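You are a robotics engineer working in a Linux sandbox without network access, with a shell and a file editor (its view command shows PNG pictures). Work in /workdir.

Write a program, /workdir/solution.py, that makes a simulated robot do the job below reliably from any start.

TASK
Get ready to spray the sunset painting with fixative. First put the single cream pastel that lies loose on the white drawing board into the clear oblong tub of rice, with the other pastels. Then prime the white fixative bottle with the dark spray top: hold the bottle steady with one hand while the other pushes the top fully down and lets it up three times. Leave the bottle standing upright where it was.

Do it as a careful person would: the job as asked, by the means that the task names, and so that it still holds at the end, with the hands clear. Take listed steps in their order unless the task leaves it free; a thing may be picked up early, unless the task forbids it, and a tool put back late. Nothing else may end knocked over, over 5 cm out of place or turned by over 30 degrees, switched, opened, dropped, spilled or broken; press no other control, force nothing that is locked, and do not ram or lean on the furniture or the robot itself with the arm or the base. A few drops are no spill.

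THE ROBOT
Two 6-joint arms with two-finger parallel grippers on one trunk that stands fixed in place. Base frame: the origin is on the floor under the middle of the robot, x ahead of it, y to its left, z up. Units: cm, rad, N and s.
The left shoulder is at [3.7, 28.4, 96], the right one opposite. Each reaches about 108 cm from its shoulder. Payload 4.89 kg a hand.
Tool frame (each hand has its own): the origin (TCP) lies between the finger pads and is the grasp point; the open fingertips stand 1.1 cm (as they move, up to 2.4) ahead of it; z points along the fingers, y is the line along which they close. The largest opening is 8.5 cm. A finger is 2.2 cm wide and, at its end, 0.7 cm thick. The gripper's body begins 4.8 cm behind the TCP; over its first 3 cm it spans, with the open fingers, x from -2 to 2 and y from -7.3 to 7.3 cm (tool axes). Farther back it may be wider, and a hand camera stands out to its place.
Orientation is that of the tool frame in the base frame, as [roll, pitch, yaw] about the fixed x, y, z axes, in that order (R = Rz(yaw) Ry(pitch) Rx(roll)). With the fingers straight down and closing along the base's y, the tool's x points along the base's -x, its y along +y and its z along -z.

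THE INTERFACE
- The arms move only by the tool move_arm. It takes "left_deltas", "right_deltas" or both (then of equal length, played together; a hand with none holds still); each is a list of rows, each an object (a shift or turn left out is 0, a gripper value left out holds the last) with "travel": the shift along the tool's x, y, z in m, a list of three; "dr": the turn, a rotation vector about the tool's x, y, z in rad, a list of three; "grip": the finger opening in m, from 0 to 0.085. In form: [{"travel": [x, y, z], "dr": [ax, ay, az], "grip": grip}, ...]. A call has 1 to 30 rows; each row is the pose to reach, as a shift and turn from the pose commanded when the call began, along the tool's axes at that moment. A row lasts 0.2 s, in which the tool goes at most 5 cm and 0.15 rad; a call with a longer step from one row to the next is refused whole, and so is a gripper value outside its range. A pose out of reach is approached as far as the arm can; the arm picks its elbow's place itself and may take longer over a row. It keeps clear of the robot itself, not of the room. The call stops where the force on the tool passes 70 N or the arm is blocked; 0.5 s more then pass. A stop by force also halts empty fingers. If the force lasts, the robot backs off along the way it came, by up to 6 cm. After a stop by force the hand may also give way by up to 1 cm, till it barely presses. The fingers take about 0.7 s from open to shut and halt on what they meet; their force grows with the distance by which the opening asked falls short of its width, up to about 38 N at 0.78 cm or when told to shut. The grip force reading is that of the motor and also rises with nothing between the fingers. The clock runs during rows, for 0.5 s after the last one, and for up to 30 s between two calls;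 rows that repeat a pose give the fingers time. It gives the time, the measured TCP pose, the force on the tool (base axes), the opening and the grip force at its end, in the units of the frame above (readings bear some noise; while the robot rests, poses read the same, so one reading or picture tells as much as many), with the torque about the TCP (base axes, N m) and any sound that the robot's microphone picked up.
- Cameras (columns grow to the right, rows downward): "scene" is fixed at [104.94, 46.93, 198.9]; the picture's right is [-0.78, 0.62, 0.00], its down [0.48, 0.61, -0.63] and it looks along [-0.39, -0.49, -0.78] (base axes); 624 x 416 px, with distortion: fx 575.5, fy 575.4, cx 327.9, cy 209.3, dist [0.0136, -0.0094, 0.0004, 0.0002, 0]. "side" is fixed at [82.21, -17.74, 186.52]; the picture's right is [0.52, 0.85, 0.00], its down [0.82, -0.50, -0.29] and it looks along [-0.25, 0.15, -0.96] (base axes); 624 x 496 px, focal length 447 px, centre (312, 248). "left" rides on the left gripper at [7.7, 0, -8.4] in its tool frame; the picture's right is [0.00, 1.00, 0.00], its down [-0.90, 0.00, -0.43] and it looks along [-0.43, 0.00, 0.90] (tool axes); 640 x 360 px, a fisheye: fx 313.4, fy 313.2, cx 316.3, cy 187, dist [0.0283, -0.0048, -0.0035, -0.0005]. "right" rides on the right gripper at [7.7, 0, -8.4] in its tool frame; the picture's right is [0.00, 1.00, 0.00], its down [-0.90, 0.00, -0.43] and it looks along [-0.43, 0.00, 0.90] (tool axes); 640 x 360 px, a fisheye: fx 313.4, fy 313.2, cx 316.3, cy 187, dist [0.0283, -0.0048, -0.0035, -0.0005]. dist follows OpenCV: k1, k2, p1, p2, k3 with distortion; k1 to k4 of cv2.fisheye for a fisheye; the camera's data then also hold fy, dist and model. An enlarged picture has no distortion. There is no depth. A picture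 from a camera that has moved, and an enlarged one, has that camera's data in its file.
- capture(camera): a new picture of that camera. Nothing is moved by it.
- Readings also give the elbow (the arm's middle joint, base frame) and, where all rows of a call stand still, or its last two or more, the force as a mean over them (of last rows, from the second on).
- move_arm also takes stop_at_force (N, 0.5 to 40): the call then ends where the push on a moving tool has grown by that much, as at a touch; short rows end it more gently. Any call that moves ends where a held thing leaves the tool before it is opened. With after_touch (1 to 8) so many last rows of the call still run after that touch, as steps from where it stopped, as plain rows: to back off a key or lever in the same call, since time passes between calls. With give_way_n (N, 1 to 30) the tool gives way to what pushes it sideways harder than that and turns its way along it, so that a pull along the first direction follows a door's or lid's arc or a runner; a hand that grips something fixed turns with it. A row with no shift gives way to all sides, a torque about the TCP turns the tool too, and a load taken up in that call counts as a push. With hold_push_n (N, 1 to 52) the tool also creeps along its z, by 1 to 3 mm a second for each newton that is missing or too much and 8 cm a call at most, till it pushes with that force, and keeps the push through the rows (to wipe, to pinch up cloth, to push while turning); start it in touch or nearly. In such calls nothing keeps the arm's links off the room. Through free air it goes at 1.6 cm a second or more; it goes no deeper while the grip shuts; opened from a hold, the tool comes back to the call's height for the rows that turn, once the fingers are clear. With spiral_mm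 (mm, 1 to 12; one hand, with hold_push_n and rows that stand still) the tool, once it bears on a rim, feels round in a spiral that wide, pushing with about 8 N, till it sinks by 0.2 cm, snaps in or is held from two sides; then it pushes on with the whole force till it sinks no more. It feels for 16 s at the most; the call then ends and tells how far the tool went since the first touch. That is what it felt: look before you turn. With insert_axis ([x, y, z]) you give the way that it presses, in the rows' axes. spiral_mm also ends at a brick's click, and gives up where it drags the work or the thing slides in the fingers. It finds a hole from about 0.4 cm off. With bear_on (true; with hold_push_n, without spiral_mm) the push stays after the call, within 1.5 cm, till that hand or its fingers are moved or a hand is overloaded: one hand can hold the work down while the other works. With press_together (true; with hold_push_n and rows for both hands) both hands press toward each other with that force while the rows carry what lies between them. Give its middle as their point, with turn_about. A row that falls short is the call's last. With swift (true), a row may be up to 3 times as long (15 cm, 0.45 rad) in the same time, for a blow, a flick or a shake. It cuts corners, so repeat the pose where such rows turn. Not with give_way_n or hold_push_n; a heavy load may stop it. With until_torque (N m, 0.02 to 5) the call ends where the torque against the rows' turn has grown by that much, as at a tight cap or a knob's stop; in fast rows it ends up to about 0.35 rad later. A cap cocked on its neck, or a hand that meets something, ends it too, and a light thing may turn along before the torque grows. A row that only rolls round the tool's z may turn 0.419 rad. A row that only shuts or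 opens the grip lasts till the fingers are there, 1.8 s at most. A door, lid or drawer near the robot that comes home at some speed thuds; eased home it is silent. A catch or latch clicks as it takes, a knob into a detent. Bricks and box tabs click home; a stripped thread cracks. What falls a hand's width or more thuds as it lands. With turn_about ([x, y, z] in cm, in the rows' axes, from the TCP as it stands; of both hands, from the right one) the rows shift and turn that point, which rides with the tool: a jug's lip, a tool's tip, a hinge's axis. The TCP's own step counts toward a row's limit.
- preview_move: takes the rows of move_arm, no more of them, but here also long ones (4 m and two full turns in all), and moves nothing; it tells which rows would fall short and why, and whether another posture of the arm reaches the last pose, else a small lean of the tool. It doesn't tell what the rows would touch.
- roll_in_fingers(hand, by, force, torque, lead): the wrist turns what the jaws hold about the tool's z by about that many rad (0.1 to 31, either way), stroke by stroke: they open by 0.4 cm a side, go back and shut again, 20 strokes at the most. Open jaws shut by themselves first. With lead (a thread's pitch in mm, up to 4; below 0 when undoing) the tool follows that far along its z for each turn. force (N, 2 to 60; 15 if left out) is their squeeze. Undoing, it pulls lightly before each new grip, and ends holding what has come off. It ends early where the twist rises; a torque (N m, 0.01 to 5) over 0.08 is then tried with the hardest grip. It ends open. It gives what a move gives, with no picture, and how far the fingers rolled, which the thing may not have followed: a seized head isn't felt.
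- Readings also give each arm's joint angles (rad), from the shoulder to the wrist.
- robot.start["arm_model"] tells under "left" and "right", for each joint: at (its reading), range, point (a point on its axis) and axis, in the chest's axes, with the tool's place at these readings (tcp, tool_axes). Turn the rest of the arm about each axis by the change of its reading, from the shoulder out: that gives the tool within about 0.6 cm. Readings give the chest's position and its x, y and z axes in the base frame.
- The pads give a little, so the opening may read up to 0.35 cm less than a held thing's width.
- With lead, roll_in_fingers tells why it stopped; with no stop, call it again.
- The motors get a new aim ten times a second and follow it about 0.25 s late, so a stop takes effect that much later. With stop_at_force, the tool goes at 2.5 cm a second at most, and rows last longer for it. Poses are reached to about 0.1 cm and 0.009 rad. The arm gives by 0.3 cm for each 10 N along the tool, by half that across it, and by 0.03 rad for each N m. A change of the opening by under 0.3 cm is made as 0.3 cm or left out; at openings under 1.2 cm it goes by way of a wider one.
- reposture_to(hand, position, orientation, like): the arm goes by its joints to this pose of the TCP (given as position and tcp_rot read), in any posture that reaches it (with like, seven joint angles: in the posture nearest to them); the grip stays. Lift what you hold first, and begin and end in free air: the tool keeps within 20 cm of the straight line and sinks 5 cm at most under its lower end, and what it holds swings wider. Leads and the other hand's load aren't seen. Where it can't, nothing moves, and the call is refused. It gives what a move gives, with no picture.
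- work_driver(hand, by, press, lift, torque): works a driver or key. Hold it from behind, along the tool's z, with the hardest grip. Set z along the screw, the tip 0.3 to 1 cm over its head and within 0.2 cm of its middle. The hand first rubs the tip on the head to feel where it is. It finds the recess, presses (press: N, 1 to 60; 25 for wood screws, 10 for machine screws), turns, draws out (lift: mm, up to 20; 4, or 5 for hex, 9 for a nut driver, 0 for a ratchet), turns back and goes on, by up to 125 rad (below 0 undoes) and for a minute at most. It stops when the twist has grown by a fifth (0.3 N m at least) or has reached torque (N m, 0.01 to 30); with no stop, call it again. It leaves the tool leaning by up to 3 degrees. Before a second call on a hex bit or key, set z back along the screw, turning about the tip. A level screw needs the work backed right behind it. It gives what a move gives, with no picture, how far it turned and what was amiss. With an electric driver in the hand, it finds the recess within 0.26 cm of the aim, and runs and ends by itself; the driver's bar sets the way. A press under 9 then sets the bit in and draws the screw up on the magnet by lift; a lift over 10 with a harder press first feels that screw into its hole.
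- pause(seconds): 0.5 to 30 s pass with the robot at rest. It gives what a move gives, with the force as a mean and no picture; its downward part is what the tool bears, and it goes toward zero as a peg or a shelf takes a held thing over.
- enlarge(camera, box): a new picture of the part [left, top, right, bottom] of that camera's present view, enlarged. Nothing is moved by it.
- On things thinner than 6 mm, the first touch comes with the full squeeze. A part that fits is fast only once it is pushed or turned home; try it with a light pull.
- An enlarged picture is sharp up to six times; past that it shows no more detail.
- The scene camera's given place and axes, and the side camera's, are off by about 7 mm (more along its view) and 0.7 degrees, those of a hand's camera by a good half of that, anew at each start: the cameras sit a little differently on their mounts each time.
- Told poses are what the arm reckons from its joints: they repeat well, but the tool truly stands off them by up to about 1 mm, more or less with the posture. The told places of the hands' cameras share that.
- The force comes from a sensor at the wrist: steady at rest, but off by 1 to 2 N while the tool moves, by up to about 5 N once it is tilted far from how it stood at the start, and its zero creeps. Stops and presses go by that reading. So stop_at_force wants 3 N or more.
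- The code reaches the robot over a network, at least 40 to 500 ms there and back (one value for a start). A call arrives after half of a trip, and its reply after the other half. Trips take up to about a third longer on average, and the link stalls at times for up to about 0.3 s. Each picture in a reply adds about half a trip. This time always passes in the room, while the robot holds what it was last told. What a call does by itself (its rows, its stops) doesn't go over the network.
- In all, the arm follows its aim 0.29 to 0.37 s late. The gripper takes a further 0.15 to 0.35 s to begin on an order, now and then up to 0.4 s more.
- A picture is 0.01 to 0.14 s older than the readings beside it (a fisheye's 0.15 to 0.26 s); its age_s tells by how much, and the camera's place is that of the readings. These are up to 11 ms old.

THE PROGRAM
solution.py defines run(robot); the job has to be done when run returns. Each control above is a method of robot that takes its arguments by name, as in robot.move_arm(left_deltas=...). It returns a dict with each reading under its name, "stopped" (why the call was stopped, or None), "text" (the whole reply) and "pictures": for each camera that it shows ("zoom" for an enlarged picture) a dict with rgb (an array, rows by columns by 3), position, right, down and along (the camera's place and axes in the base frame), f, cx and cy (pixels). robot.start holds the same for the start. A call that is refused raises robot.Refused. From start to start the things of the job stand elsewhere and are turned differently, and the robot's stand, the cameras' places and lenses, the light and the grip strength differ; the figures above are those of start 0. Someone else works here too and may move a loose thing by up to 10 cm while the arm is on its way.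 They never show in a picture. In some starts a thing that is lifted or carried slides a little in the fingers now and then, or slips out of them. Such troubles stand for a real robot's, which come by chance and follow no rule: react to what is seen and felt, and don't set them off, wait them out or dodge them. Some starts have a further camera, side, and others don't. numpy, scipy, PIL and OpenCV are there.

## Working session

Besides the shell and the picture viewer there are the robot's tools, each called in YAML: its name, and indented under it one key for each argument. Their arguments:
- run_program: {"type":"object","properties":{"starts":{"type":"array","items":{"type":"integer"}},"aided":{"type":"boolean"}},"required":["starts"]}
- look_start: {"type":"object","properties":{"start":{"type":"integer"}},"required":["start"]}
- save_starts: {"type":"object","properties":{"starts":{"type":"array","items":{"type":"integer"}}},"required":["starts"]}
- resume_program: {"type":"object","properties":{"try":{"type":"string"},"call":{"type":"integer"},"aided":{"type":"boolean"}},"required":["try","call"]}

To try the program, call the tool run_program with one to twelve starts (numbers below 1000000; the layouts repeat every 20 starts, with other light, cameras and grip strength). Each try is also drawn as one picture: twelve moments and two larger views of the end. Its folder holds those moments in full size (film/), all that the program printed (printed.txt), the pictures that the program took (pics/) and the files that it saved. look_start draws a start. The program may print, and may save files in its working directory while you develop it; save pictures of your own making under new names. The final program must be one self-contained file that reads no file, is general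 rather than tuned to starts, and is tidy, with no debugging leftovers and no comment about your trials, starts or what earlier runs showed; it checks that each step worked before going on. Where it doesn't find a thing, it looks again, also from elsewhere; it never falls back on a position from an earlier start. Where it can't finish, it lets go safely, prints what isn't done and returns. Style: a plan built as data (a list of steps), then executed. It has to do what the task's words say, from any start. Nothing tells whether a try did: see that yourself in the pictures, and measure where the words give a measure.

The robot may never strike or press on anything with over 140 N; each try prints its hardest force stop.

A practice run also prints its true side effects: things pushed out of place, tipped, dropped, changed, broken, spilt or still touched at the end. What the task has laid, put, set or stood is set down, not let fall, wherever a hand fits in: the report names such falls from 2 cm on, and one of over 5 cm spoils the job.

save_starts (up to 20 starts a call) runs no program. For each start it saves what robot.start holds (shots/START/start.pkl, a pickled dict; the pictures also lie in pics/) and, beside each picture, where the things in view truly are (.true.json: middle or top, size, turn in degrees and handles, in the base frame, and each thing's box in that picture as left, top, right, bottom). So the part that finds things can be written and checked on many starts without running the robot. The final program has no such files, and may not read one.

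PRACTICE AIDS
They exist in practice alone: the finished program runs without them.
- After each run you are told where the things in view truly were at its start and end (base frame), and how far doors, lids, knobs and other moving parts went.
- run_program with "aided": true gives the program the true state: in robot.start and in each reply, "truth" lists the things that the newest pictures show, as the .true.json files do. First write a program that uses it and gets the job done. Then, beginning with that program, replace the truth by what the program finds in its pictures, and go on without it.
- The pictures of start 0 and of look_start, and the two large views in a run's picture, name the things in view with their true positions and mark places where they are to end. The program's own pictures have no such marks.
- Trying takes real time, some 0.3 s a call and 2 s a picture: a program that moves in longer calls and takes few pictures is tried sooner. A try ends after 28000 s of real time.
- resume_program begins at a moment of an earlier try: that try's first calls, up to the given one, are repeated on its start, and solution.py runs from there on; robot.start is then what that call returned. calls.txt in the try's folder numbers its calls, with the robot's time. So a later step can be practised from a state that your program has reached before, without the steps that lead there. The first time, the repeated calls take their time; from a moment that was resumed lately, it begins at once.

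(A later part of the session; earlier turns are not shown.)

run_program:
  starts: [80,82,83,84,87,92,97,93,96,81,89]
  aided: true

```text
start 80: the program ran to its end; ended at 130 s after 82 calls; force stops 0; side effects: none; picture: runs/014_start80/film.png
truly, at the start (base frame, cm): cream pastel middle [78.0, -9.8, 80.7], turned 0.0 degrees; rice tub middle [80.8, -26.9, 82.8], turned -48.0 degrees; fixative bottle middle [66.5, 8.6, 89.0], turned 87.0 degrees; fixative pump middle [66.5, 8.6, 99.6], slid to -0.0 (shut 0.0, open 0.6)
truly, at the end (base frame, cm): cream pastel middle [76.3, -20.9, 81.7], turned 39.0 degrees; rice tub middle [80.8, -26.9, 82.8], turned -48.0 degrees; fixative bottle middle [66.5, 8.6, 89.0], turned 85.0 degrees; fixative pump middle [66.5, 8.6, 99.6], slid to -0.0 (shut 0.0, open 0.6)
truly, parts that move: fixative pump slides from 0 (shut) to 6 (open) mm: -0 at the start, -0 to 6 on the way, -0 at the end
FAULT pastel
Because the pastel is not where it was seen, next: find the pastel and the tub.
Done: the pastel lies in the tub, and the primed bottle stands where it was.

start 82: the program ran to its end; ended at 193 s after 112 calls; force stops 0; side effects: none; picture: runs/014_start82/film.png
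truly, at the start (base frame, cm): cream pastel middle [78.8, -0.2, 80.7], turned 160.0 degrees; rice tub middle [85.3, -18.5, 82.8], turned -146.0 degrees; fixative bottle middle [91.1, 27.2, 89.0], turned 64.0 degrees; fixative pump middle [91.1, 27.2, 99.6], slid to -0.0 (shut 0.0, open 0.6)
truly, at the end (base frame, cm): cream pastel middle [90.8, -17.6, 81.6], turned 146.0 degrees; rice tub middle [85.3, -18.5, 82.8], turned -146.0 degrees; fixative bottle middle [91.0, 27.2, 89.0], turned 62.0 degrees; fixative pump middle [91.0, 27.2, 99.6], slid to -0.0 (shut 0.0, open 0.6)
truly, parts that move: fixative pump slides from 0 (shut) to 6 (open) mm: -0 at the start, -0 to 6 on the way, -0 at the end
FAULT tub
Because the tub is not where it was seen, next: find the pastel and the tub.
Done: the pastel lies in the tub, and the primed bottle stands where it was.

start 83: the program ran to its end; ended at 176 s after 109 calls; force stops 0; side effects: none; picture: runs/014_start83/film.png
truly, at the start (base frame, cm): cream pastel middle [65.6, -10.1, 80.7], turned 68.0 degrees; rice tub middle [81.5, -18.2, 82.8], turned 36.0 degrees; fixative bottle middle [89.3, 38.5, 89.0], turned 55.0 degrees; fixative pump middle [89.3, 38.5, 99.6], slid to -0.0 (shut 0.0, open 0.6)
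truly, at the end (base frame, cm): cream pastel middle [74.7, -20.6, 81.7], turned 21.0 degrees; rice tub middle [81.5, -18.2, 82.8], turned 36.0 degrees; fixative bottle middle [89.5, 38.4, 89.0], turned 49.0 degrees; fixative pump middle [89.5, 38.4, 99.6], slid to -0.0 (shut 0.0, open 0.6)
truly, parts that move: fixative pump slides from 0 (shut) to 6 (open) mm: -0 at the start, -0 to 6 on the way, -0 at the end
FAULT dropboard
Because the pastel slipped out of the fingers, next: find the pastel and the tub.
Done: the pastel lies in the tub, and the primed bottle stands where it was.

start 84: the program ran to its end; ended at 143 s after 88 calls; force stops 0; side effects: cream pastel was let fall 4 cm into its place; picture: runs/014_start84/film.png
truly, at the start (base frame, cm): cream pastel middle [71.2, -15.8, 80.7], turned 127.0 degrees; rice tub middle [81.5, -25.9, 82.8], turned 50.0 degrees; fixative bottle middle [80.5, 20.0, 89.0], turned -93.0 degrees; fixative pump middle [80.5, 20.0, 99.6], slid to -0.0 (shut 0.0, open 0.6)
truly, at the end (base frame, cm): cream pastel middle [76.8, -29.5, 81.5], turned 105.0 degrees; rice tub middle [81.5, -25.9, 82.8], turned 50.0 degrees; fixative bottle middle [80.8, 19.6, 89.0], turned -91.0 degrees; fixative pump middle [80.8, 19.6, 99.6], slid to -0.0 (shut 0.0, open 0.6)
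truly, parts that move: fixative pump slides from 0 (shut) to 6 (open) mm: -0 at the start, -0 to 6 on the way, -0 at the end
FAULT droptub
Because the pastel slipped out of the fingers, next: find the pastel and the tub.
Because the pastel lies in the tub, next: take the right hand away.
Done: the pastel lies in the tub, and the primed bottle stands where it was.

start 87: the program ran to its end; ended at 148 s after 90 calls; force stops 0; side effects: none; picture: runs/014_start87/film.png
truly, at the start (base frame, cm): cream pastel middle [77.9, -5.6, 80.7], turned 67.0 degrees; rice tub middle [82.4, -24.4, 82.8], turned -133.0 degrees; fixative bottle middle [81.5, 36.4, 89.0], turned 91.0 degrees; fixative pump middle [81.5, 36.4, 99.6], slid to -0.0 (shut 0.0, open 0.6)
truly, at the end (base frame, cm): cream pastel middle [87.7, -19.8, 81.7], turned 56.0 degrees; rice tub middle [82.4, -24.4, 82.8], turned -133.0 degrees; fixative bottle middle [81.5, 36.3, 89.0], turned 88.0 degrees; fixative pump middle [81.5, 36.3, 99.6], slid to -0.0 (shut 0.0, open 0.6)
truly, parts that move: fixative pump slides from 0 (shut) to 6 (open) mm: -0 at the start, -0 to 6 on the way, -0 at the end
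FAULT bottle
Done: the pastel lies in the tub, and the primed bottle stands where it was.

start 92: the program ran to its end; ended at 131 s after 81 calls; force stops 0; side effects: none; picture: runs/014_start92/film.png
truly, at the start (base frame, cm): cream pastel middle [72.4, -7.4, 80.7], turned -96.0 degrees; rice tub middle [85.7, -21.5, 82.8], turned -147.0 degrees; fixative bottle middle [72.2, 14.6, 89.0], turned -96.0 degrees; fixative pump middle [72.2, 14.6, 99.6], slid to -0.0 (shut 0.0, open 0.6)
truly, at the end (base frame, cm): cream pastel middle [91.5, -20.5, 81.8], turned -53.0 degrees; rice tub middle [85.7, -21.5, 82.8], turned -147.0 degrees; fixative bottle middle [72.2, 14.6, 89.0], turned -94.0 degrees; fixative pump middle [72.2, 14.6, 99.6], slid to -0.0 (shut 0.0, open 0.6)
truly, parts that move: fixative pump slides from 0 (shut) to 6 (open) mm: -0 at the start, -0 to 6 on the way, -0 at the end
FAULT bottlelate
Done: the pastel lies in the tub, and the primed bottle stands where it was.

start 97: the program ran to its end; ended at 142 s after 83 calls; force stops 0; side effects: none; picture: runs/014_start97/film.png
truly, at the start (base frame, cm): cream pastel middle [75.0, -10.8, 80.7], turned -115.0 degrees; rice tub middle [85.8, -21.5, 82.8], turned -147.0 degrees; fixative bottle middle [67.1, 19.6, 89.0], turned 74.0 degrees; fixative pump middle [67.1, 19.6, 99.6], slid to -0.0 (shut 0.0, open 0.6)
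truly, at the end (base frame, cm): cream pastel middle [91.3, -17.2, 81.7], turned -146.0 degrees; rice tub middle [85.8, -21.5, 82.8], turned -147.0 degrees; fixative bottle middle [67.1, 19.7, 89.0], turned 73.0 degrees; fixative pump middle [67.1, 19.7, 99.6], slid to -0.0 (shut 0.0, open 0.6)
truly, parts that move: fixative pump slides from 0 (shut) to 6 (open) mm: -0 at the start, -0 to 6 on the way, -0 at the end
Done: the pastel lies in the tub, and the primed bottle stands where it was.

start 93: the program ran to its end; ended at 164 s after 108 calls; force stops 0; side effects: none; picture: runs/014_start93/film.png
truly, at the start (base frame, cm): cream pastel middle [80.5, -7.2, 80.7], turned -58.0 degrees; rice tub middle [88.5, -20.4, 82.8], turned -47.0 degrees; fixative bottle middle [83.7, 27.9, 89.0], turned -169.0 degrees; fixative pump middle [83.7, 27.9, 99.6], slid to -0.0 (shut 0.0, open 0.6)
truly, at the end (base frame, cm): cream pastel middle [84.0, -14.3, 81.7], turned -46.0 degrees; rice tub middle [88.5, -20.4, 82.8], turned -47.0 degrees; fixative bottle middle [83.7, 27.8, 89.0], turned -176.0 degrees; fixative pump middle [83.7, 27.8, 99.6], slid to -0.0 (shut 0.0, open 0.6)
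truly, parts that move: fixative pump slides from 0 (shut) to 6 (open) mm: -0 at the start, -0 to 6 on the way, -0 at the end
FAULT bottleslip
Done: the pastel lies in the tub, and the primed bottle stands where it was.

start 96: the program ran to its end; ended at 222 s after 128 calls; force stops 0; side effects: none; picture: runs/014_start96/film.png
truly, at the start (base frame, cm): cream pastel middle [70.4, -15.5, 80.7], turned -120.0 degrees; rice tub middle [84.3, -24.4, 82.8], turned -139.0 degrees; fixative bottle middle [92.1, 36.9, 89.0], turned 125.0 degrees; fixative pump middle [92.1, 36.9, 99.6], slid to -0.0 (shut 0.0, open 0.6)
truly, at the end (base frame, cm): cream pastel middle [90.8, -20.6, 81.7], turned -150.0 degrees; rice tub middle [84.3, -24.4, 82.8], turned -139.0 degrees; fixative bottle middle [92.1, 36.8, 89.0], turned 124.0 degrees; fixative pump middle [92.1, 36.8, 99.6], slid to -0.0 (shut 0.0, open 0.6)
truly, parts that move: fixative pump slides from 0 (shut) to 6 (open) mm: -0 at the start, -0 to 6 on the way, -0 at the end
FAULT tubfar
Because the tub is not where it was seen, next: find the pastel and the tub.
Done: the pastel lies in the tub, and the primed bottle stands where it was.

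start 81: the program ran to its end; ended at 154 s after 91 calls; force stops 0; side effects: none; picture: runs/014_start81/film.png
truly, at the start (base frame, cm): cream pastel middle [71.9, -18.6, 80.7], turned -96.0 degrees; rice tub middle [82.5, -27.8, 82.8], turned -41.0 degrees; fixative bottle middle [70.1, 13.1, 89.0], turned -139.0 degrees; fixative pump middle [70.1, 13.1, 99.6], slid to -0.0 (shut 0.0, open 0.6); terracotta pastel middle [75.1, -27.9, 81.1], turned -31.0 degrees; pale green pastel middle [76.9, -27.3, 81.0], turned -29.0 degrees
truly, at the end (base frame, cm): cream pastel middle [82.2, -26.1, 81.5], turned -89.0 degrees; rice tub middle [82.5, -27.8, 82.8], turned -41.0 degrees; fixative bottle middle [70.1, 13.1, 89.0], turned -139.0 degrees; fixative pump middle [70.1, 13.1, 99.6], slid to -0.0 (shut 0.0, open 0.6); terracotta pastel middle [75.1, -27.9, 81.1], turned -31.0 degrees; pale green pastel middle [76.9, -27.3, 81.0], turned -28.0 degrees
truly, parts that move: fixative pump slides from 0 (shut) to 6 (open) mm: -0 at the start, -0 to 6 on the way, -0 at the end
FAULT dropboard
Because the pastel slipped out of the fingers, next: find the pastel and the tub.
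Done: the pastel lies in the tub, and the primed bottle stands where it was.

start 89: the program ran to its end; ended at 127 s after 73 calls; force stops 0; side effects: none; picture: runs/014_start89/film.png
truly, at the start (base frame, cm): cream pastel middle [78.4, -7.8, 80.7], turned -50.0 degrees; rice tub middle [89.3, -18.0, 82.8], turned -147.0 degrees; fixative bottle middle [74.4, 12.6, 89.0], turned -103.0 degrees; fixative pump middle [74.4, 12.6, 99.6], slid to -0.0 (shut 0.0, open 0.6)
truly, at the end (base frame, cm): cream pastel middle [91.2, -18.1, 81.8], turned -39.0 degrees; rice tub middle [89.3, -18.0, 82.8], turned -147.0 degrees; fixative bottle middle [74.4, 12.6, 89.0], turned -103.0 degrees; fixative pump middle [74.4, 12.6, 99.6], slid to -0.0 (shut 0.0, open 0.6)
truly, parts that move: fixative pump slides from 0 (shut) to 6 (open) mm: -0 at the start, -0 to 6 on the way, -0 at the end
FAULT bottlefar
Done: the pastel lies in the tub, and the primed bottle stands where it was.
```

```bash
cd /workdir; cat > t8.py <<'EOF'
import glob,re,sys,numpy as np
for d in sorted(glob.glob(sys.argv[1])):
    try: log=open(d+'/log.txt').read()
    except: continue
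    out=[]
    for part in log.split('## ')[1:]:
        if part.startswith('push the top'):
            rows=[(eval(m[0]),eval(m[1])) for m in re.findall(r' r (\[.*?\]) (\[.*?\])',part)]
            z=[r[0][2] for r in rows]; f=[r[1][2] for r in rows]
            out.append(f'z0 {z[1]:.2f} low {min(z):.2f} ({z[1]-min(z):.2f}) F {max(f):4.1f} n{len(z)-3} up {z[-1]-z[1]:.1f}|')
    print(d[5:],*out)
EOF
python t8.py 'runs/01[234]*'; sed -n '/## aim at the spray/,/## push the top the second/p' runs/013_start63/log.txt | cut -c1-120
```

```text
012_start31 z0 102.76 low 102.11 (0.65) F 40.6 n8 up 1.2| z0 102.78 low 102.13 (0.65) F 40.5 n8 up 1.2| z0 102.77 low 102.10 (0.67) F 41.8 n8 up 1.2|
012_start33 z0 102.77 low 102.12 (0.65) F 29.6 n6 up 1.2| z0 102.75 low 102.08 (0.67) F 28.3 n6 up 1.2| z0 102.75 low 102.09 (0.66) F 30.3 n6 up 1.2|
012_start35
012_start36 z0 102.78 low 102.15 (0.63) F 31.5 n6 up 1.2| z0 102.79 low 102.13 (0.66) F 28.0 n6 up 1.2| z0 102.77 low 102.12 (0.65) F 26.9 n6 up 1.2|
012_start45 z0 102.85 low 102.23 (0.62) F 21.6 n5 up 1.2| z0 102.85 low 102.21 (0.64) F 21.3 n5 up 1.2| z0 102.91 low 102.27 (0.64) F 20.6 n5 up 1.2|
012_start46 z0 102.84 low 102.14 (0.70) F 41.4 n8 up 1.2| z0 102.82 low 102.15 (0.67) F 41.4 n8 up 1.2| z0 102.78 low 102.13 (0.65) F 40.4 n8 up 1.2|
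013_start55 z0 102.82 low 102.14 (0.68) F 26.8 n6 up 1.1| z0 102.83 low 102.15 (0.68) F 26.4 n6 up 1.1| z0 102.81 low 102.15 (0.66) F 25.1 n6 up 1.1|
013_start60 z0 102.77 low 102.12 (0.65) F 22.1 n5 up 1.2| z0 102.78 low 102.11 (0.67) F 23.7 n5 up 1.2| z0 102.79 low 102.11 (0.68) F 29.2 n6 up 1.2|
013_start61 z0 102.74 low 102.08 (0.66) F 39.7 n8 up 1.2| z0 102.73 low 102.07 (0.66) F 39.7 n8 up 1.2| z0 102.77 low 102.11 (0.66) F 40.5 n8 up 1.2|
013_start62 z0 102.81 low 102.14 (0.67) F 39.6 n8 up 1.2| z0 102.81 low 102.16 (0.65) F 34.4 n7 up 1.2| z0 102.81 low 102.14 (0.67) F 33.4 n7 up 1.2|
013_start63 z0 102.63 low 101.97 (0.66) F 33.7 n7 up 1.2| z0 102.61 low 101.94 (0.67) F 33.1 n7 up 1.2| z0 102.61 low 101.96 (0.65) F 33.3 n7 up 1.2|
013_start64 z0 102.72 low 102.03 (0.69) F 33.4 n7 up 1.2| z0 102.75 low 102.10 (0.65) F 33.7 n7 up 1.2| z0 102.73 low 102.07 (0.66) F 33.9 n7 up 1.2|
013_start67 z0 102.80 low 102.15 (0.65) F 34.6 n7 up 1.2| z0 102.77 low 102.12 (0.65) F 35.1 n7 up 1.2| z0 102.75 low 102.09 (0.66) F 38.7 n8 up 1.2|
013_start68 z0 102.72 low 102.04 (0.68) F 43.0 n8 up 1.1| z0 102.72 low 102.05 (0.67) F 43.4 n8 up 1.2| z0 102.70 low 102.03 (0.67) F 43.4 n8 up 1.2|
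013_start69 z0 102.79 low 102.12 (0.67) F 33.8 n7 up 1.2| z0 102.83 low 102.17 (0.66) F 35.0 n7 up 1.2| z0 102.81 low 102.15 (0.66) F 34.2 n7 up 1.2|
013_start70 z0 102.87 low 102.23 (0.64) F 27.7 n6 up 1.2| z0 102.89 low 102.22 (0.67) F 27.0 n6 up 1.2| z0 102.85 low 102.20 (0.65) F 27.9 n6 up 1.2|
013_start71 z0 102.74 low 102.10 (0.64) F 37.4 n7 up 1.2| z0 102.75 low 102.10 (0.65) F 36.8 n7 up 1.2| z0 102.76 low 102.08 (0.68) F 36.9 n7 up 1.1|
013_start72 z0 102.75 low 102.10 (0.65) F 42.3 n8 up 1.2| z0 102.79 low 102.12 (0.67) F 41.4 n8 up 1.2| z0 102.78 low 102.08 (0.70) F 39.5 n8 up 1.2|
014_start80 z0 102.71 low 102.07 (0.64) F 31.8 n6 up 1.2| z0 102.73 low 102.08 (0.65) F 28.7 n6 up 1.2| z0 102.71 low 102.04 (0.67) F 29.5 n6 up 1.2|
014_start81 z0 102.80 low 102.14 (0.66) F 35.0 n7 up 1.2| z0 102.82 low 102.14 (0.68) F 35.5 n7 up 1.2| z0 102.85 low 102.19 (0.66) F 33.9 n7 up 1.2|
014_start82 z0 102.72 low 102.04 (0.68) F 32.1 n7 up 1.2| z0 102.73 low 102.06 (0.67) F 31.2 n7 up 1.1| z0 102.67 low 102.02 (0.65) F 31.7 n7 up 1.2|
014_start83 z0 102.78 low 102.09 (0.69) F 39.6 n8 up 1.2| z0 102.79 low 102.11 (0.68) F 38.5 n8 up 1.2| z0 102.81 low 102.11 (0.70) F 38.4 n8 up 1.1|
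014_start84 z0 102.77 low 102.10 (0.67) F 34.5 n7 up 1.2| z0 102.78 low 102.10 (0.68) F 33.3 n7 up 1.2| z0 102.76 low 102.09 (0.67) F 33.4 n7 up 1.1|
014_start87 z0 102.87 low 102.22 (0.65) F 27.8 n6 up 1.2| z0 102.84 low 102.18 (0.66) F 26.6 n6 up 1.2| z0 102.86 low 102.19 (0.67) F 28.9 n6 up 1.2|
014_start89 z0 102.82 low 102.13 (0.69) F 30.0 n6 up 1.2| z0 102.84 low 102.16 (0.68) F 29.6 n6 up 1.2| z0 102.83 low 102.17 (0.66) F 28.5 n6 up 1.2|
014_start92 z0 102.70 low 102.05 (0.65) F 41.8 n8 up 1.1| z0 102.69 low 102.03 (0.66) F 42.2 n8 up 1.2| z0 102.69 low 102.03 (0.66) F 43.0 n8 up 1.2|
014_start93 z0 102.73 low 102.06 (0.67) F 32.9 n7 up 1.1| z0 102.76 low 102.08 (0.68) F 33.3 n7 up 1.2| z0 102.74 low 102.05 (0.69) F 31.1 n7 up 1.2|
014_start96 z0 102.84 low 102.19 (0.65) F 33.5 n7 up 1.2| z0 102.85 low 102.17 (0.68) F 33.0 n7 up 1.2| z0 102.79 low 102.16 (0.63) F 34.7 n7 up 1.2|
014_start97 z0 102.64 low 101.99 (0.65) F 40.7 n8 up 1.2| z0 102.66 low 101.98 (0.68) F 41.2 n8 up 1.2| z0 102.69 low 102.02 (0.67) F 41.2 n8 up 1.2|
## aim at the spray top
      45 96.2 r [69.75, 20.51, 109.33] [-0.1, -0.8, -0.3] 0.0 21.9 
      46 capture {'camera': 'right'}
    find_bottle [71.13 21.52 80.  ] 0 (0.30) err [-0.07  0.02] -54 [0.0s]
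## push the top the first time
      47 98.9 r [70.58, 21.08, 103.89] [0.3, -1.2, 0.3] 0.0 21.2 
      48 101.5 r [70.54, 21.06, 102.63] [-0.6, -0.9, 2.1] 0.0 17.4 stopped in row 8 (right hand): the force on the tool 
      49 103.0 r [70.53, 21.06, 102.61] [-0.1, -0.7, 7.6] 0.0 17.0 
      50 104.5 r [70.52, 21.04, 102.6] [-0.9, -0.6, 15.3] 0.0 16.6 
      51 106.0 r [70.5, 21.02, 102.5] [-0.2, -1.0, 17.5] 0.0 17.1 
      52 107.8 r [70.5, 21.04, 102.33] [-2.6, 0.2, 20.3] 0.0 17.3 
      53 109.4 r [70.48, 21.06, 102.16] [-4.1, -3.1, 24.2] 0.0 16.7 
      54 110.8 r [70.51, 21.03, 101.97] [-2.0, -0.5, 27.4] 0.0 17.2 
      55 112.3 r [70.51, 21.03, 101.97] [-4.8, -3.5, 33.7] 0.0 17.2 
      56 114.6 r [70.65, 21.15, 103.79] [-0.8, -1.2, -0.5] 0.0 21.6 
## push the top the second time
```

View /workdir/runs/014_start96/film.png

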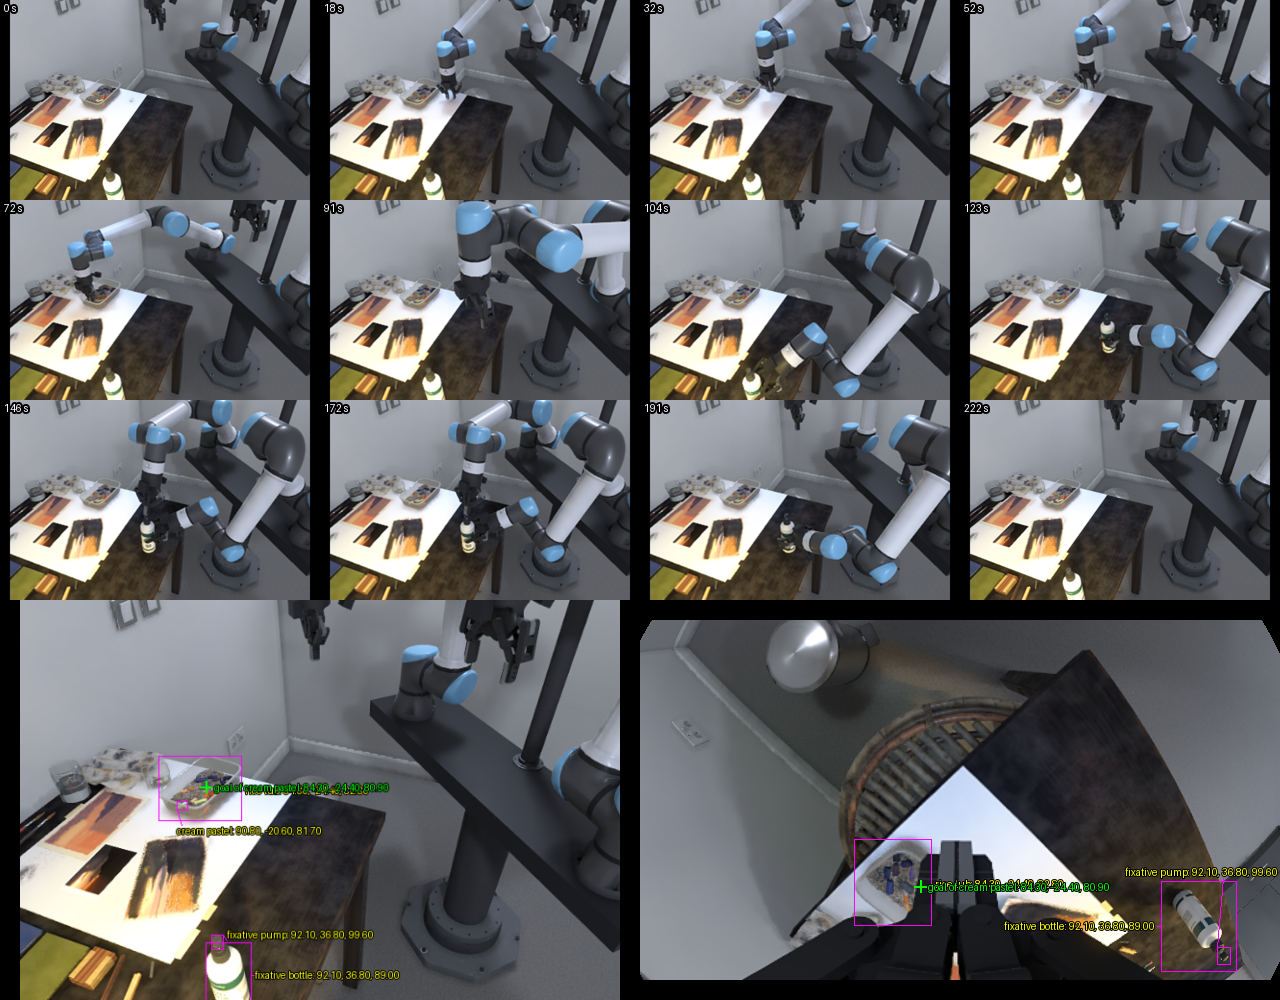

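```bash
cd /workdir && cat build.sh && wc -l src/* && cat src/a_base.py src/b_board.py
```

```text
#!/bin/sh
cat src/a_base.py src/b_board.py src/c_bottle.py src/d_hand.py src/e_poses.py src/f_job.py > solution.py
[ "$1" = dev ] && cat src/z_spy.py >> solution.py
python -c "import ast;ast.parse(open('solution.py').read())" && wc -l solution.py
  191 src/a_base.py
  177 src/b_board.py
  100 src/c_bottle.py
   72 src/collect.py
  164 src/d_hand.py
  123 src/e_poses.py
  482 src/f_job.py
   41 src/z_fault.py
   51 src/z_spy.py
 1401 total
"""Lay the loose cream pastel in the rice tub, then prime the fixative bottle.

The right hand moves the pastel and works the spray top.  The left hand holds
the bottle; where the right one cannot reach it, the left one stands it nearer
for the priming and then puts it back.  Units are cm, rad and N, base frame.
"""
from collections import Counter, namedtuple
from functools import partial
from itertools import combinations, product

import cv2
import numpy as np
from scipy import ndimage
from scipy.spatial import KDTree
from scipy.spatial.transform import Rotation

UP = np.array([0.0, 0.0, 1.0])

# Heights of the work surfaces; each is confirmed by touch before it is relied on.
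TABLE_Z, BOARD_Z, RICE_Z = 80.0, 80.2, 80.85

# Sizes of the things.
PASTEL_LENGTH, PASTEL_WIDTH, PASTEL_HEIGHT = 3.1, 1.2, 1.1
RIM_HALF, RIM_CORNER, RIM_Z = np.array([10.55, 7.3]), 3.0, 85.45
RICE_HALF, RICE_CORNER = np.array([9.6, 6.4]), 1.8
BOTTLE_RADIUS, BOTTLE_WIDTH, BOTTLE_HEIGHT = 2.8, 5.6, 20.3
TOP_Z, PUMP_TRAVEL = TABLE_Z + BOTTLE_HEIGHT, 0.6

WIDE_OPEN = 8.5
STROKES = 3


# ---------------------------------------------------------------- geometry

def direction(angle):
    """Level unit vector with the given heading."""
    return np.array([np.cos(angle), np.sin(angle), 0.0])


def heading_of(vector):
    return float(np.arctan2(vector[1], vector[0]))


def wrap(angle, period=2 * np.pi):
    return (angle + period / 2) % period - period / 2


def turn_between(axes, other):
    """Rotation vector, in the base frame, that takes one orientation to another."""
    return Rotation.from_matrix(other @ axes.T).as_rotvec()


def at_height(xy, z):
    """The points xy (one or many), put at height z."""
    xy = np.asarray(xy, float)[..., :2]
    return np.concatenate([xy, np.full(xy.shape[:-1] + (1,), float(z))], -1)


def level_distance(a, b):
    return np.linalg.norm(np.asarray(a)[..., :2] - np.asarray(b)[..., :2], axis=-1)


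def tool_axes(heading, lean=0.0):
    """Fingers down, then leant toward the heading; they close level, across it."""
    return Rotation.from_euler("ZY", [heading, np.pi - lean]).as_matrix()


def tip_ahead(opening):
    """How far the fingertips stand ahead of the TCP at this opening."""
    return float(np.interp(opening, [0, 1.2, 2.8, 5.6, WIDE_OPEN], [2.4, 2.35, 2.23, 1.85, 1.1]))


def outside_oblong(xy, centre, yaw, half, corner):
    """Distance of points from a rounded rectangle; negative inside."""
    offset = np.asarray(xy)[..., :2] - centre[:2]
    local = np.stack([offset @ direction(yaw)[:2], offset @ direction(yaw + np.pi / 2)[:2]], -1)
    q = np.abs(local) - (half - corner)
    return np.linalg.norm(np.maximum(q, 0), axis=-1) + np.minimum(q.max(-1), 0) - corner


def grid(centre, half, step):
    """Square grid of level points round a centre; rows run along x, columns along y."""
    ticks = np.arange(-round(half / step), round(half / step) + 1) * step
    return np.stack(np.meshgrid(centre[0] + ticks, centre[1] + ticks, indexing="ij"), -1)


# ---------------------------------------------------------------- pictures

def blur(image, sigma):
    return cv2.GaussianBlur(np.asarray(image, np.float32), (0, 0), sigma)


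def median_blur(image, low, high, radius):
    """Median over a square of pixels, for values from low to high."""
    levels = np.clip((image - low) / (high - low) * 255 + 0.5, 0, 255).astype(np.uint8)
    return cv2.medianBlur(levels, 2 * radius + 1).astype(np.float32) / 255 * (high - low) + low


def lookup(image, u, v):
    """Bilinear samples of an image at pixel places of any shape."""
    count, width = u.size, 1024
    maps = [np.resize(np.asarray(m, np.float32), (-(-count // width), width)) for m in (u, v)]
    values = cv2.remap(image, *maps, cv2.INTER_LINEAR, borderMode=cv2.BORDER_REPLICATE)
    return values.reshape((-1,) + image.shape[2:])[:count].reshape(u.shape + image.shape[2:])


class View:
    """A picture with its camera; shift corrects the camera's told place, in its own axes."""

    def __init__(self, picture, shift=(0.0, 0.0, 0.0), blockers=()):
        self.picture = picture
        self.rgb = np.asarray(picture["rgb"], np.float32)
        self.axes = np.array([picture[k] for k in ("right", "down", "along")], float)
        self.position = np.array(picture["position"], float) + np.asarray(shift) @ self.axes
        self.clear = np.zeros(self.rgb.shape[:2], np.uint8)
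        self.clear[2:-2, 2:-2] = 1
        for corners in blockers:
            u, v = self.project(corners)
            outline = np.stack([u, v], -1)[u > -1e4].astype(np.int32)
            if len(outline) > 2:
                cv2.fillConvexPoly(self.clear, cv2.convexHull(outline), 0)

    def project(self, points):
        """Pixel columns and rows of points; far off the picture for those behind it."""
        x, y, z = np.moveaxis((np.asarray(points) - self.position) @ self.axes.T, -1, 0)
        picture, k = self.picture, self.picture.get("dist")
        if picture.get("model") == "fisheye":
            radius = np.hypot(x, y) + 1e-9
            angle = np.arctan2(radius, z)
            ahead = angle < 1.4
            scale = angle * np.polyval([k[3], k[2], k[1], k[0], 1], angle ** 2) / radius
            u, v = x * scale, y * scale
        else:
            ahead = z > 0.2 * np.hypot(x, y)
            u, v = x / np.where(ahead, z, 1), y / np.where(ahead, z, 1)
            if k is not None:
                r2 = u * u + v * v
                ahead = ahead & (r2 < 2)
                scale = np.polyval([k[4], k[1], k[0], 1], r2)
                u, v = (u * scale + 2 * k[2] * u * v + k[3] * (r2 + 2 * u * u),
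                        v * scale + 2 * k[3] * u * v + k[2] * (r2 + 2 * v * v))
        return (np.where(ahead, picture["f"] * u + picture["cx"], -1e4),
                np.where(ahead, picture.get("fy", picture["f"]) * v + picture["cy"], -1e4))

    def pixels_per_cm(self, point):
        return self.picture["f"] / np.linalg.norm(point - self.position)

    def sample(self, points, image=None):
        """Colours (or values of another image of this size) at points, and which are in sight."""
        u, v = self.project(points)
        return lookup(self.rgb if image is None else image, u, v), lookup(self.clear, u, v) > 0

    def smoothed(self, point, size):
        """The picture blurred by so many cm, as seen at a point."""
        return blur(self.rgb, max(0.4, size * self.pixels_per_cm(point)))


def brightness(rgb):
    return np.log(rgb.mean(-1) + 6.0)


def likeness(first, second):
    """Correlation of two sets of values: 1 where they rise and fall together, 0 where unrelated."""
    first, second = first - first.mean(), second - second.mean()
    return float(np.sum(first * second) / (np.linalg.norm(first) * np.linalg.norm(second) + 1e-9))


def camera_shift(view, backdrop, tcp, axes):
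    """Error of a hand camera's told place, from where its wide open fingertips show.

    The backdrop is the brightest that each pixel has been, so the fingers stand out in it.
    Gives None where one of them does not stand out well enough.
    """
    pad, tip, gap = WIDE_OPEN / 2, tip_ahead(WIDE_OPEN), 0.06
    edges = [((1.1, pad + 0.1, tip), (1.1, pad + 0.6, tip), (1, 0, 1)),
             ((1.0, pad, tip), (-1.0, pad, tip), (0, -1, 1)),
             ((-1.1, pad, tip - 0.1), (-1.1, pad, tip - 1.0), (-1, -1, 0))]
    line = np.concatenate([np.linspace(a, b, 7) * (1, s, 1) for a, b, _ in edges for s in (1, -1)])
    out = np.concatenate([np.tile(n, (7, 1)) * (1, s, 1) for _, _, n in edges for s in (1, -1)])
    inner, outer = (tcp + (line + s * gap * out) @ axes.T for s in (-1, 1))
    image = blur(np.log(backdrop + 6.0), 0.7)
    best = np.zeros(3)
    for ticks in (np.linspace(-1.44, 1.44, 25), np.linspace(-0.12, 0.12, 9)):
        shifts = best + np.array(list(product(ticks, repeat=3)))
        moved = (shifts @ view.axes)[:, None]
        contrast = view.sample(outer - moved, image)[0] - view.sample(inner - moved, image)[0]
        match = np.tanh(contrast / 0.5).reshape(len(shifts), len(edges), 2, -1).mean((1, 3))
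        index = np.argmax(match.sum(1))
        best = shifts[index]
    return best if match[index].min() > 0.7 else None


# ---------------------------------------------------------------- finding what is on the board

Found = namedtuple("Found", "place yaw score")
RiceMap = namedtuple("RiceMap", "plane step crowding looks seen")

# Least scores at which a fit is taken for the thing.
TUB_SCORE, PASTEL_SCORE, BOTTLE_SCORE, LABEL_SCORE, SAME_SCORE = 0.55, 0.55, 0.42, 0.65, 0.68


def disc(radius, step, hole=-1.0):
    distance = np.linalg.norm(grid((0, 0), radius, step), axis=-1)
    return ((distance <= radius) & (distance > hole)).astype(np.uint8)


def mean_under(kernel, image, seen):
    """Mean of the seen pixels under a kernel at every place, and the share of them that is seen."""
    kernel = kernel.astype(np.float32) / kernel.sum()
    total, share = (cv2.filter2D(x.astype(np.float32), -1, kernel, borderType=cv2.BORDER_CONSTANT)
                    for x in (image * seen, seen))
    return total / np.maximum(share, 1e-3), share


def best_oblong(plane, step, half, corner, margin, rate):
    """Place and turn of the rounded oblong that rates best on a grid.

    rate(inside, around) gets kernels for the oblong and the margin round it and gives a map.
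    """
    offsets = grid((0, 0), np.linalg.norm(half) + margin, step)

    def attempt(yaw):
        outside = outside_oblong(offsets, np.zeros(2), yaw, half, corner)
        score = rate(outside < 0, (outside > 0) & (outside < margin))
        return Found(plane.reshape(-1, 3)[np.argmax(score)], wrap(yaw, np.pi), float(score.max()))

    rough = max(map(attempt, np.radians(np.arange(0, 180, 12))), key=lambda f: f.score)
    return max(map(attempt, rough.yaw + np.radians(np.arange(-8, 9, 2))), key=lambda f: f.score)


def find_board(views, centre, half):
    """Points of the table that most views show as white, with the gaps between them filled."""
    plane = grid(centre, half, 1.0)
    votes = np.zeros(plane.shape[:2])
    for view in views:
        light = brightness(view.rgb)
        value, seen = view.sample(at_height(plane, BOARD_Z), light)
        votes += seen * np.where(value > np.percentile(light, 99) - 0.3, 1.0, -1.0)
    white = ndimage.binary_opening(votes > 0, disc(1.5, 1.0))
    labels, count = ndimage.label(ndimage.binary_dilation(white, disc(2.0, 1.0)))
    if count == 0:
        return np.zeros((0, 2))
    largest = white & (labels == np.argmax(np.bincount(labels[white])))
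    filled = np.zeros(white.shape, np.uint8)
    cv2.fillConvexPoly(filled, cv2.convexHull(cv2.findNonZero(largest.astype(np.uint8))), 1)
    return plane[filled > 0]


def board_distance(points, board):
    return KDTree(board).query(points[..., :2])[0]


def graininess(view, plane):
    """How much each point of a grid looks like rice (0 to 1), and which points are in sight."""
    scale = view.pixels_per_cm(plane.mean((0, 1)))
    light = np.log(blur(view.rgb.mean(-1), max(0.6, 0.04 * scale)) + 20)
    ripple = np.abs(light - blur(light, max(1.2, 0.13 * scale)))
    ripple = median_blur(ripple, 0.0, 0.17, int(0.3 * scale) + 1)
    value, seen = view.sample(plane, ripple)
    return np.clip((value - 0.012) / 0.016, 0, 1), seen


def shades(view, plane, smoothing):
    """Lightness, warmth (red over blue) and tint (green over both) on a grid, and what is in sight."""
    rgb, seen = view.sample(plane, view.smoothed(plane.mean((0, 1)), smoothing))
    red, green, blue = np.moveaxis(np.log(rgb + 4), -1, 0)
    return brightness(rgb), red - blue, 2 * green - 1.1 * red - 0.9 * blue, seen


def find_tub(view, centre, half):
    """Best fit of the tub's oblong bed of rice; it scores over TUB_SCORE where it really shows."""
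    step = 0.2
    plane = at_height(grid(centre, half + RICE_HALF[0], step), RICE_Z)
    grains, seen = graininess(view, plane)

    def rate(inside, around):
        rice, shown = mean_under(inside, grains, seen)
        beyond, rim_shown = mean_under(around, grains, seen)
        return (rice - beyond) * np.minimum(np.minimum(shown, rim_shown) / 0.55, 1)

    return best_oblong(plane, step, RICE_HALF, RICE_CORNER, 1.0, rate)


def in_tub(points, tub):
    return outside_oblong(points, tub.place, tub.yaw, RICE_HALF, RICE_CORNER) < -0.6


def looks_of_rice(view, plane):
    """Hues and graininess on a grid, which shadows change little, and what is in sight."""
    _, warmth, tint, seen = shades(view, plane + 0.3 * UP, 0.3)
    return np.stack([warmth, 1.5 * tint, 0.3 * graininess(view, plane)[0]], -1), seen


def map_rice(view, tub):
    """Map of the tub: how near each point is to anything but bare rice, and how it looks."""
    step = 0.2
    plane = at_height(grid(tub.place, RICE_HALF[0] + 3, step), RICE_Z)
    outside = outside_oblong(plane, tub.place, tub.yaw, RICE_HALF, RICE_CORNER)
    light, warmth, tint, seen = shades(view, plane + 0.4 * UP, 0.2)
    rice = seen & (outside < -0.3)
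    colour = np.stack([light / 3, 0.6 * warmth, tint], -1)
    bare = rice & (np.linalg.norm(colour - np.median(colour[rice], 0), axis=-1) < 0.18)
    bare &= graininess(view, plane)[0] > 0.5
    crowding = np.maximum(1 - step * ndimage.distance_transform_edt(bare) / 0.7, 0)
    return RiceMap(plane, step, crowding, looks_of_rice(view, plane)[0], seen & (outside < 1.0))


def same_as_mapped(view, rice):
    """Whether the part of the tub that a view shows is, within a centimetre, where it was mapped."""
    looks, seen = looks_of_rice(view, rice.plane)
    for shift in product(range(-4, 5, 2), repeat=2):
        both = rice.seen & np.roll(seen, shift, (0, 1))
        before, now = rice.looks[both], np.roll(looks, shift, (0, 1))[both]
        if both.sum() > 200 and likeness(before - before.mean(0), now - now.mean(0)) > SAME_SCORE:
            return True
    return False


def cream_on_board(view, plane, step):
    """How much each point looks like cream on the white board, and how little it lies loose there.

    Cream is a little greener than the board, in lamplight, daylight and shade alike.
    """
    light, warmth, tint, seen = shades(view, plane, 0.06)
    pale = seen & (light > np.percentile(brightness(view.rgb), 97) - 1.0)
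    even = blur(np.abs(tint - blur(tint, 3)) + np.abs(light - blur(light, 3)) / 3, 2) < 0.016
    board = cv2.morphologyEx((pale & even).astype(np.uint8), cv2.MORPH_OPEN, disc(0.8, step)) > 0
    if board.sum() < 200:
        return np.zeros(seen.shape), 0.0, seen

    def against_board(channel):
        usual = np.median(channel[board])
        return channel - usual - blur((channel - usual) * board, 25) / (blur(board, 25) + 0.02)

    cream = np.interp(against_board(tint), [0.015, 0.05, 0.11, 0.16], [0, 1, 1, 0])
    cream *= pale & (np.abs(against_board(warmth) - 0.1) < 0.3)
    ring = disc(3.4, step, hole=2.2)
    bare, clutter = mean_under(ring, board, seen)[0], mean_under(ring, pale & ~board, seen)[0]
    return cream, np.maximum(clutter - 0.2, 0) + 2 * np.maximum(0.25 - bare, 0), seen


def cream_on_dark(view, plane, step):
    """The same for rice or wood, where the pastel is much lighter than the ground and has no hue."""
    light, warmth, tint, seen = shades(view, plane, 0.1)
    lighter = light - median_blur(light, 2.0, 5.6, round(2.5 / step))
    warmer = warmth - median_blur(warmth, -1.0, 1.0, round(2.5 / step))
    cream = np.interp(lighter, [0.3, 0.5], [0, 1]) * np.interp(warmer, [0.08, 0.18], [1, 0])
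    return cream * np.interp(np.abs(tint), [0.08, 0.13], [1, 0]), 0.12, seen


def find_pastel(view, centre, half, ground, allowed=None):
    """The cream pastel lying on the board, the rice or the table; None if it does not show."""
    step = 0.1
    plane = at_height(grid(centre, half + 3, step), ground)
    cue = cream_on_board if ground == BOARD_Z else cream_on_dark
    cream, doubt, seen = cue(view, plane + PASTEL_HEIGHT / 2 * UP, step)
    more_cream, shown = mean_under(disc(2.9, step, hole=2.0), cream, seen)
    doubt = doubt + 2 * more_cream + 0.6 * np.maximum(0.85 - shown, 0)
    doubt = doubt + (np.abs(plane[..., :2] - centre[:2]).max(-1) > half)
    if allowed is not None:
        doubt = doubt + ~allowed(plane)

    def rate(inside, around):
        body, shown = mean_under(inside, cream, seen)
        return (body - mean_under(around, cream, seen)[0]) * np.minimum(shown / 0.7, 1) - doubt

    pastel = best_oblong(plane, step, np.array([PASTEL_LENGTH, PASTEL_WIDTH]) / 2, 0.45, 0.6, rate)
    return pastel if pastel.score > PASTEL_SCORE else None
```

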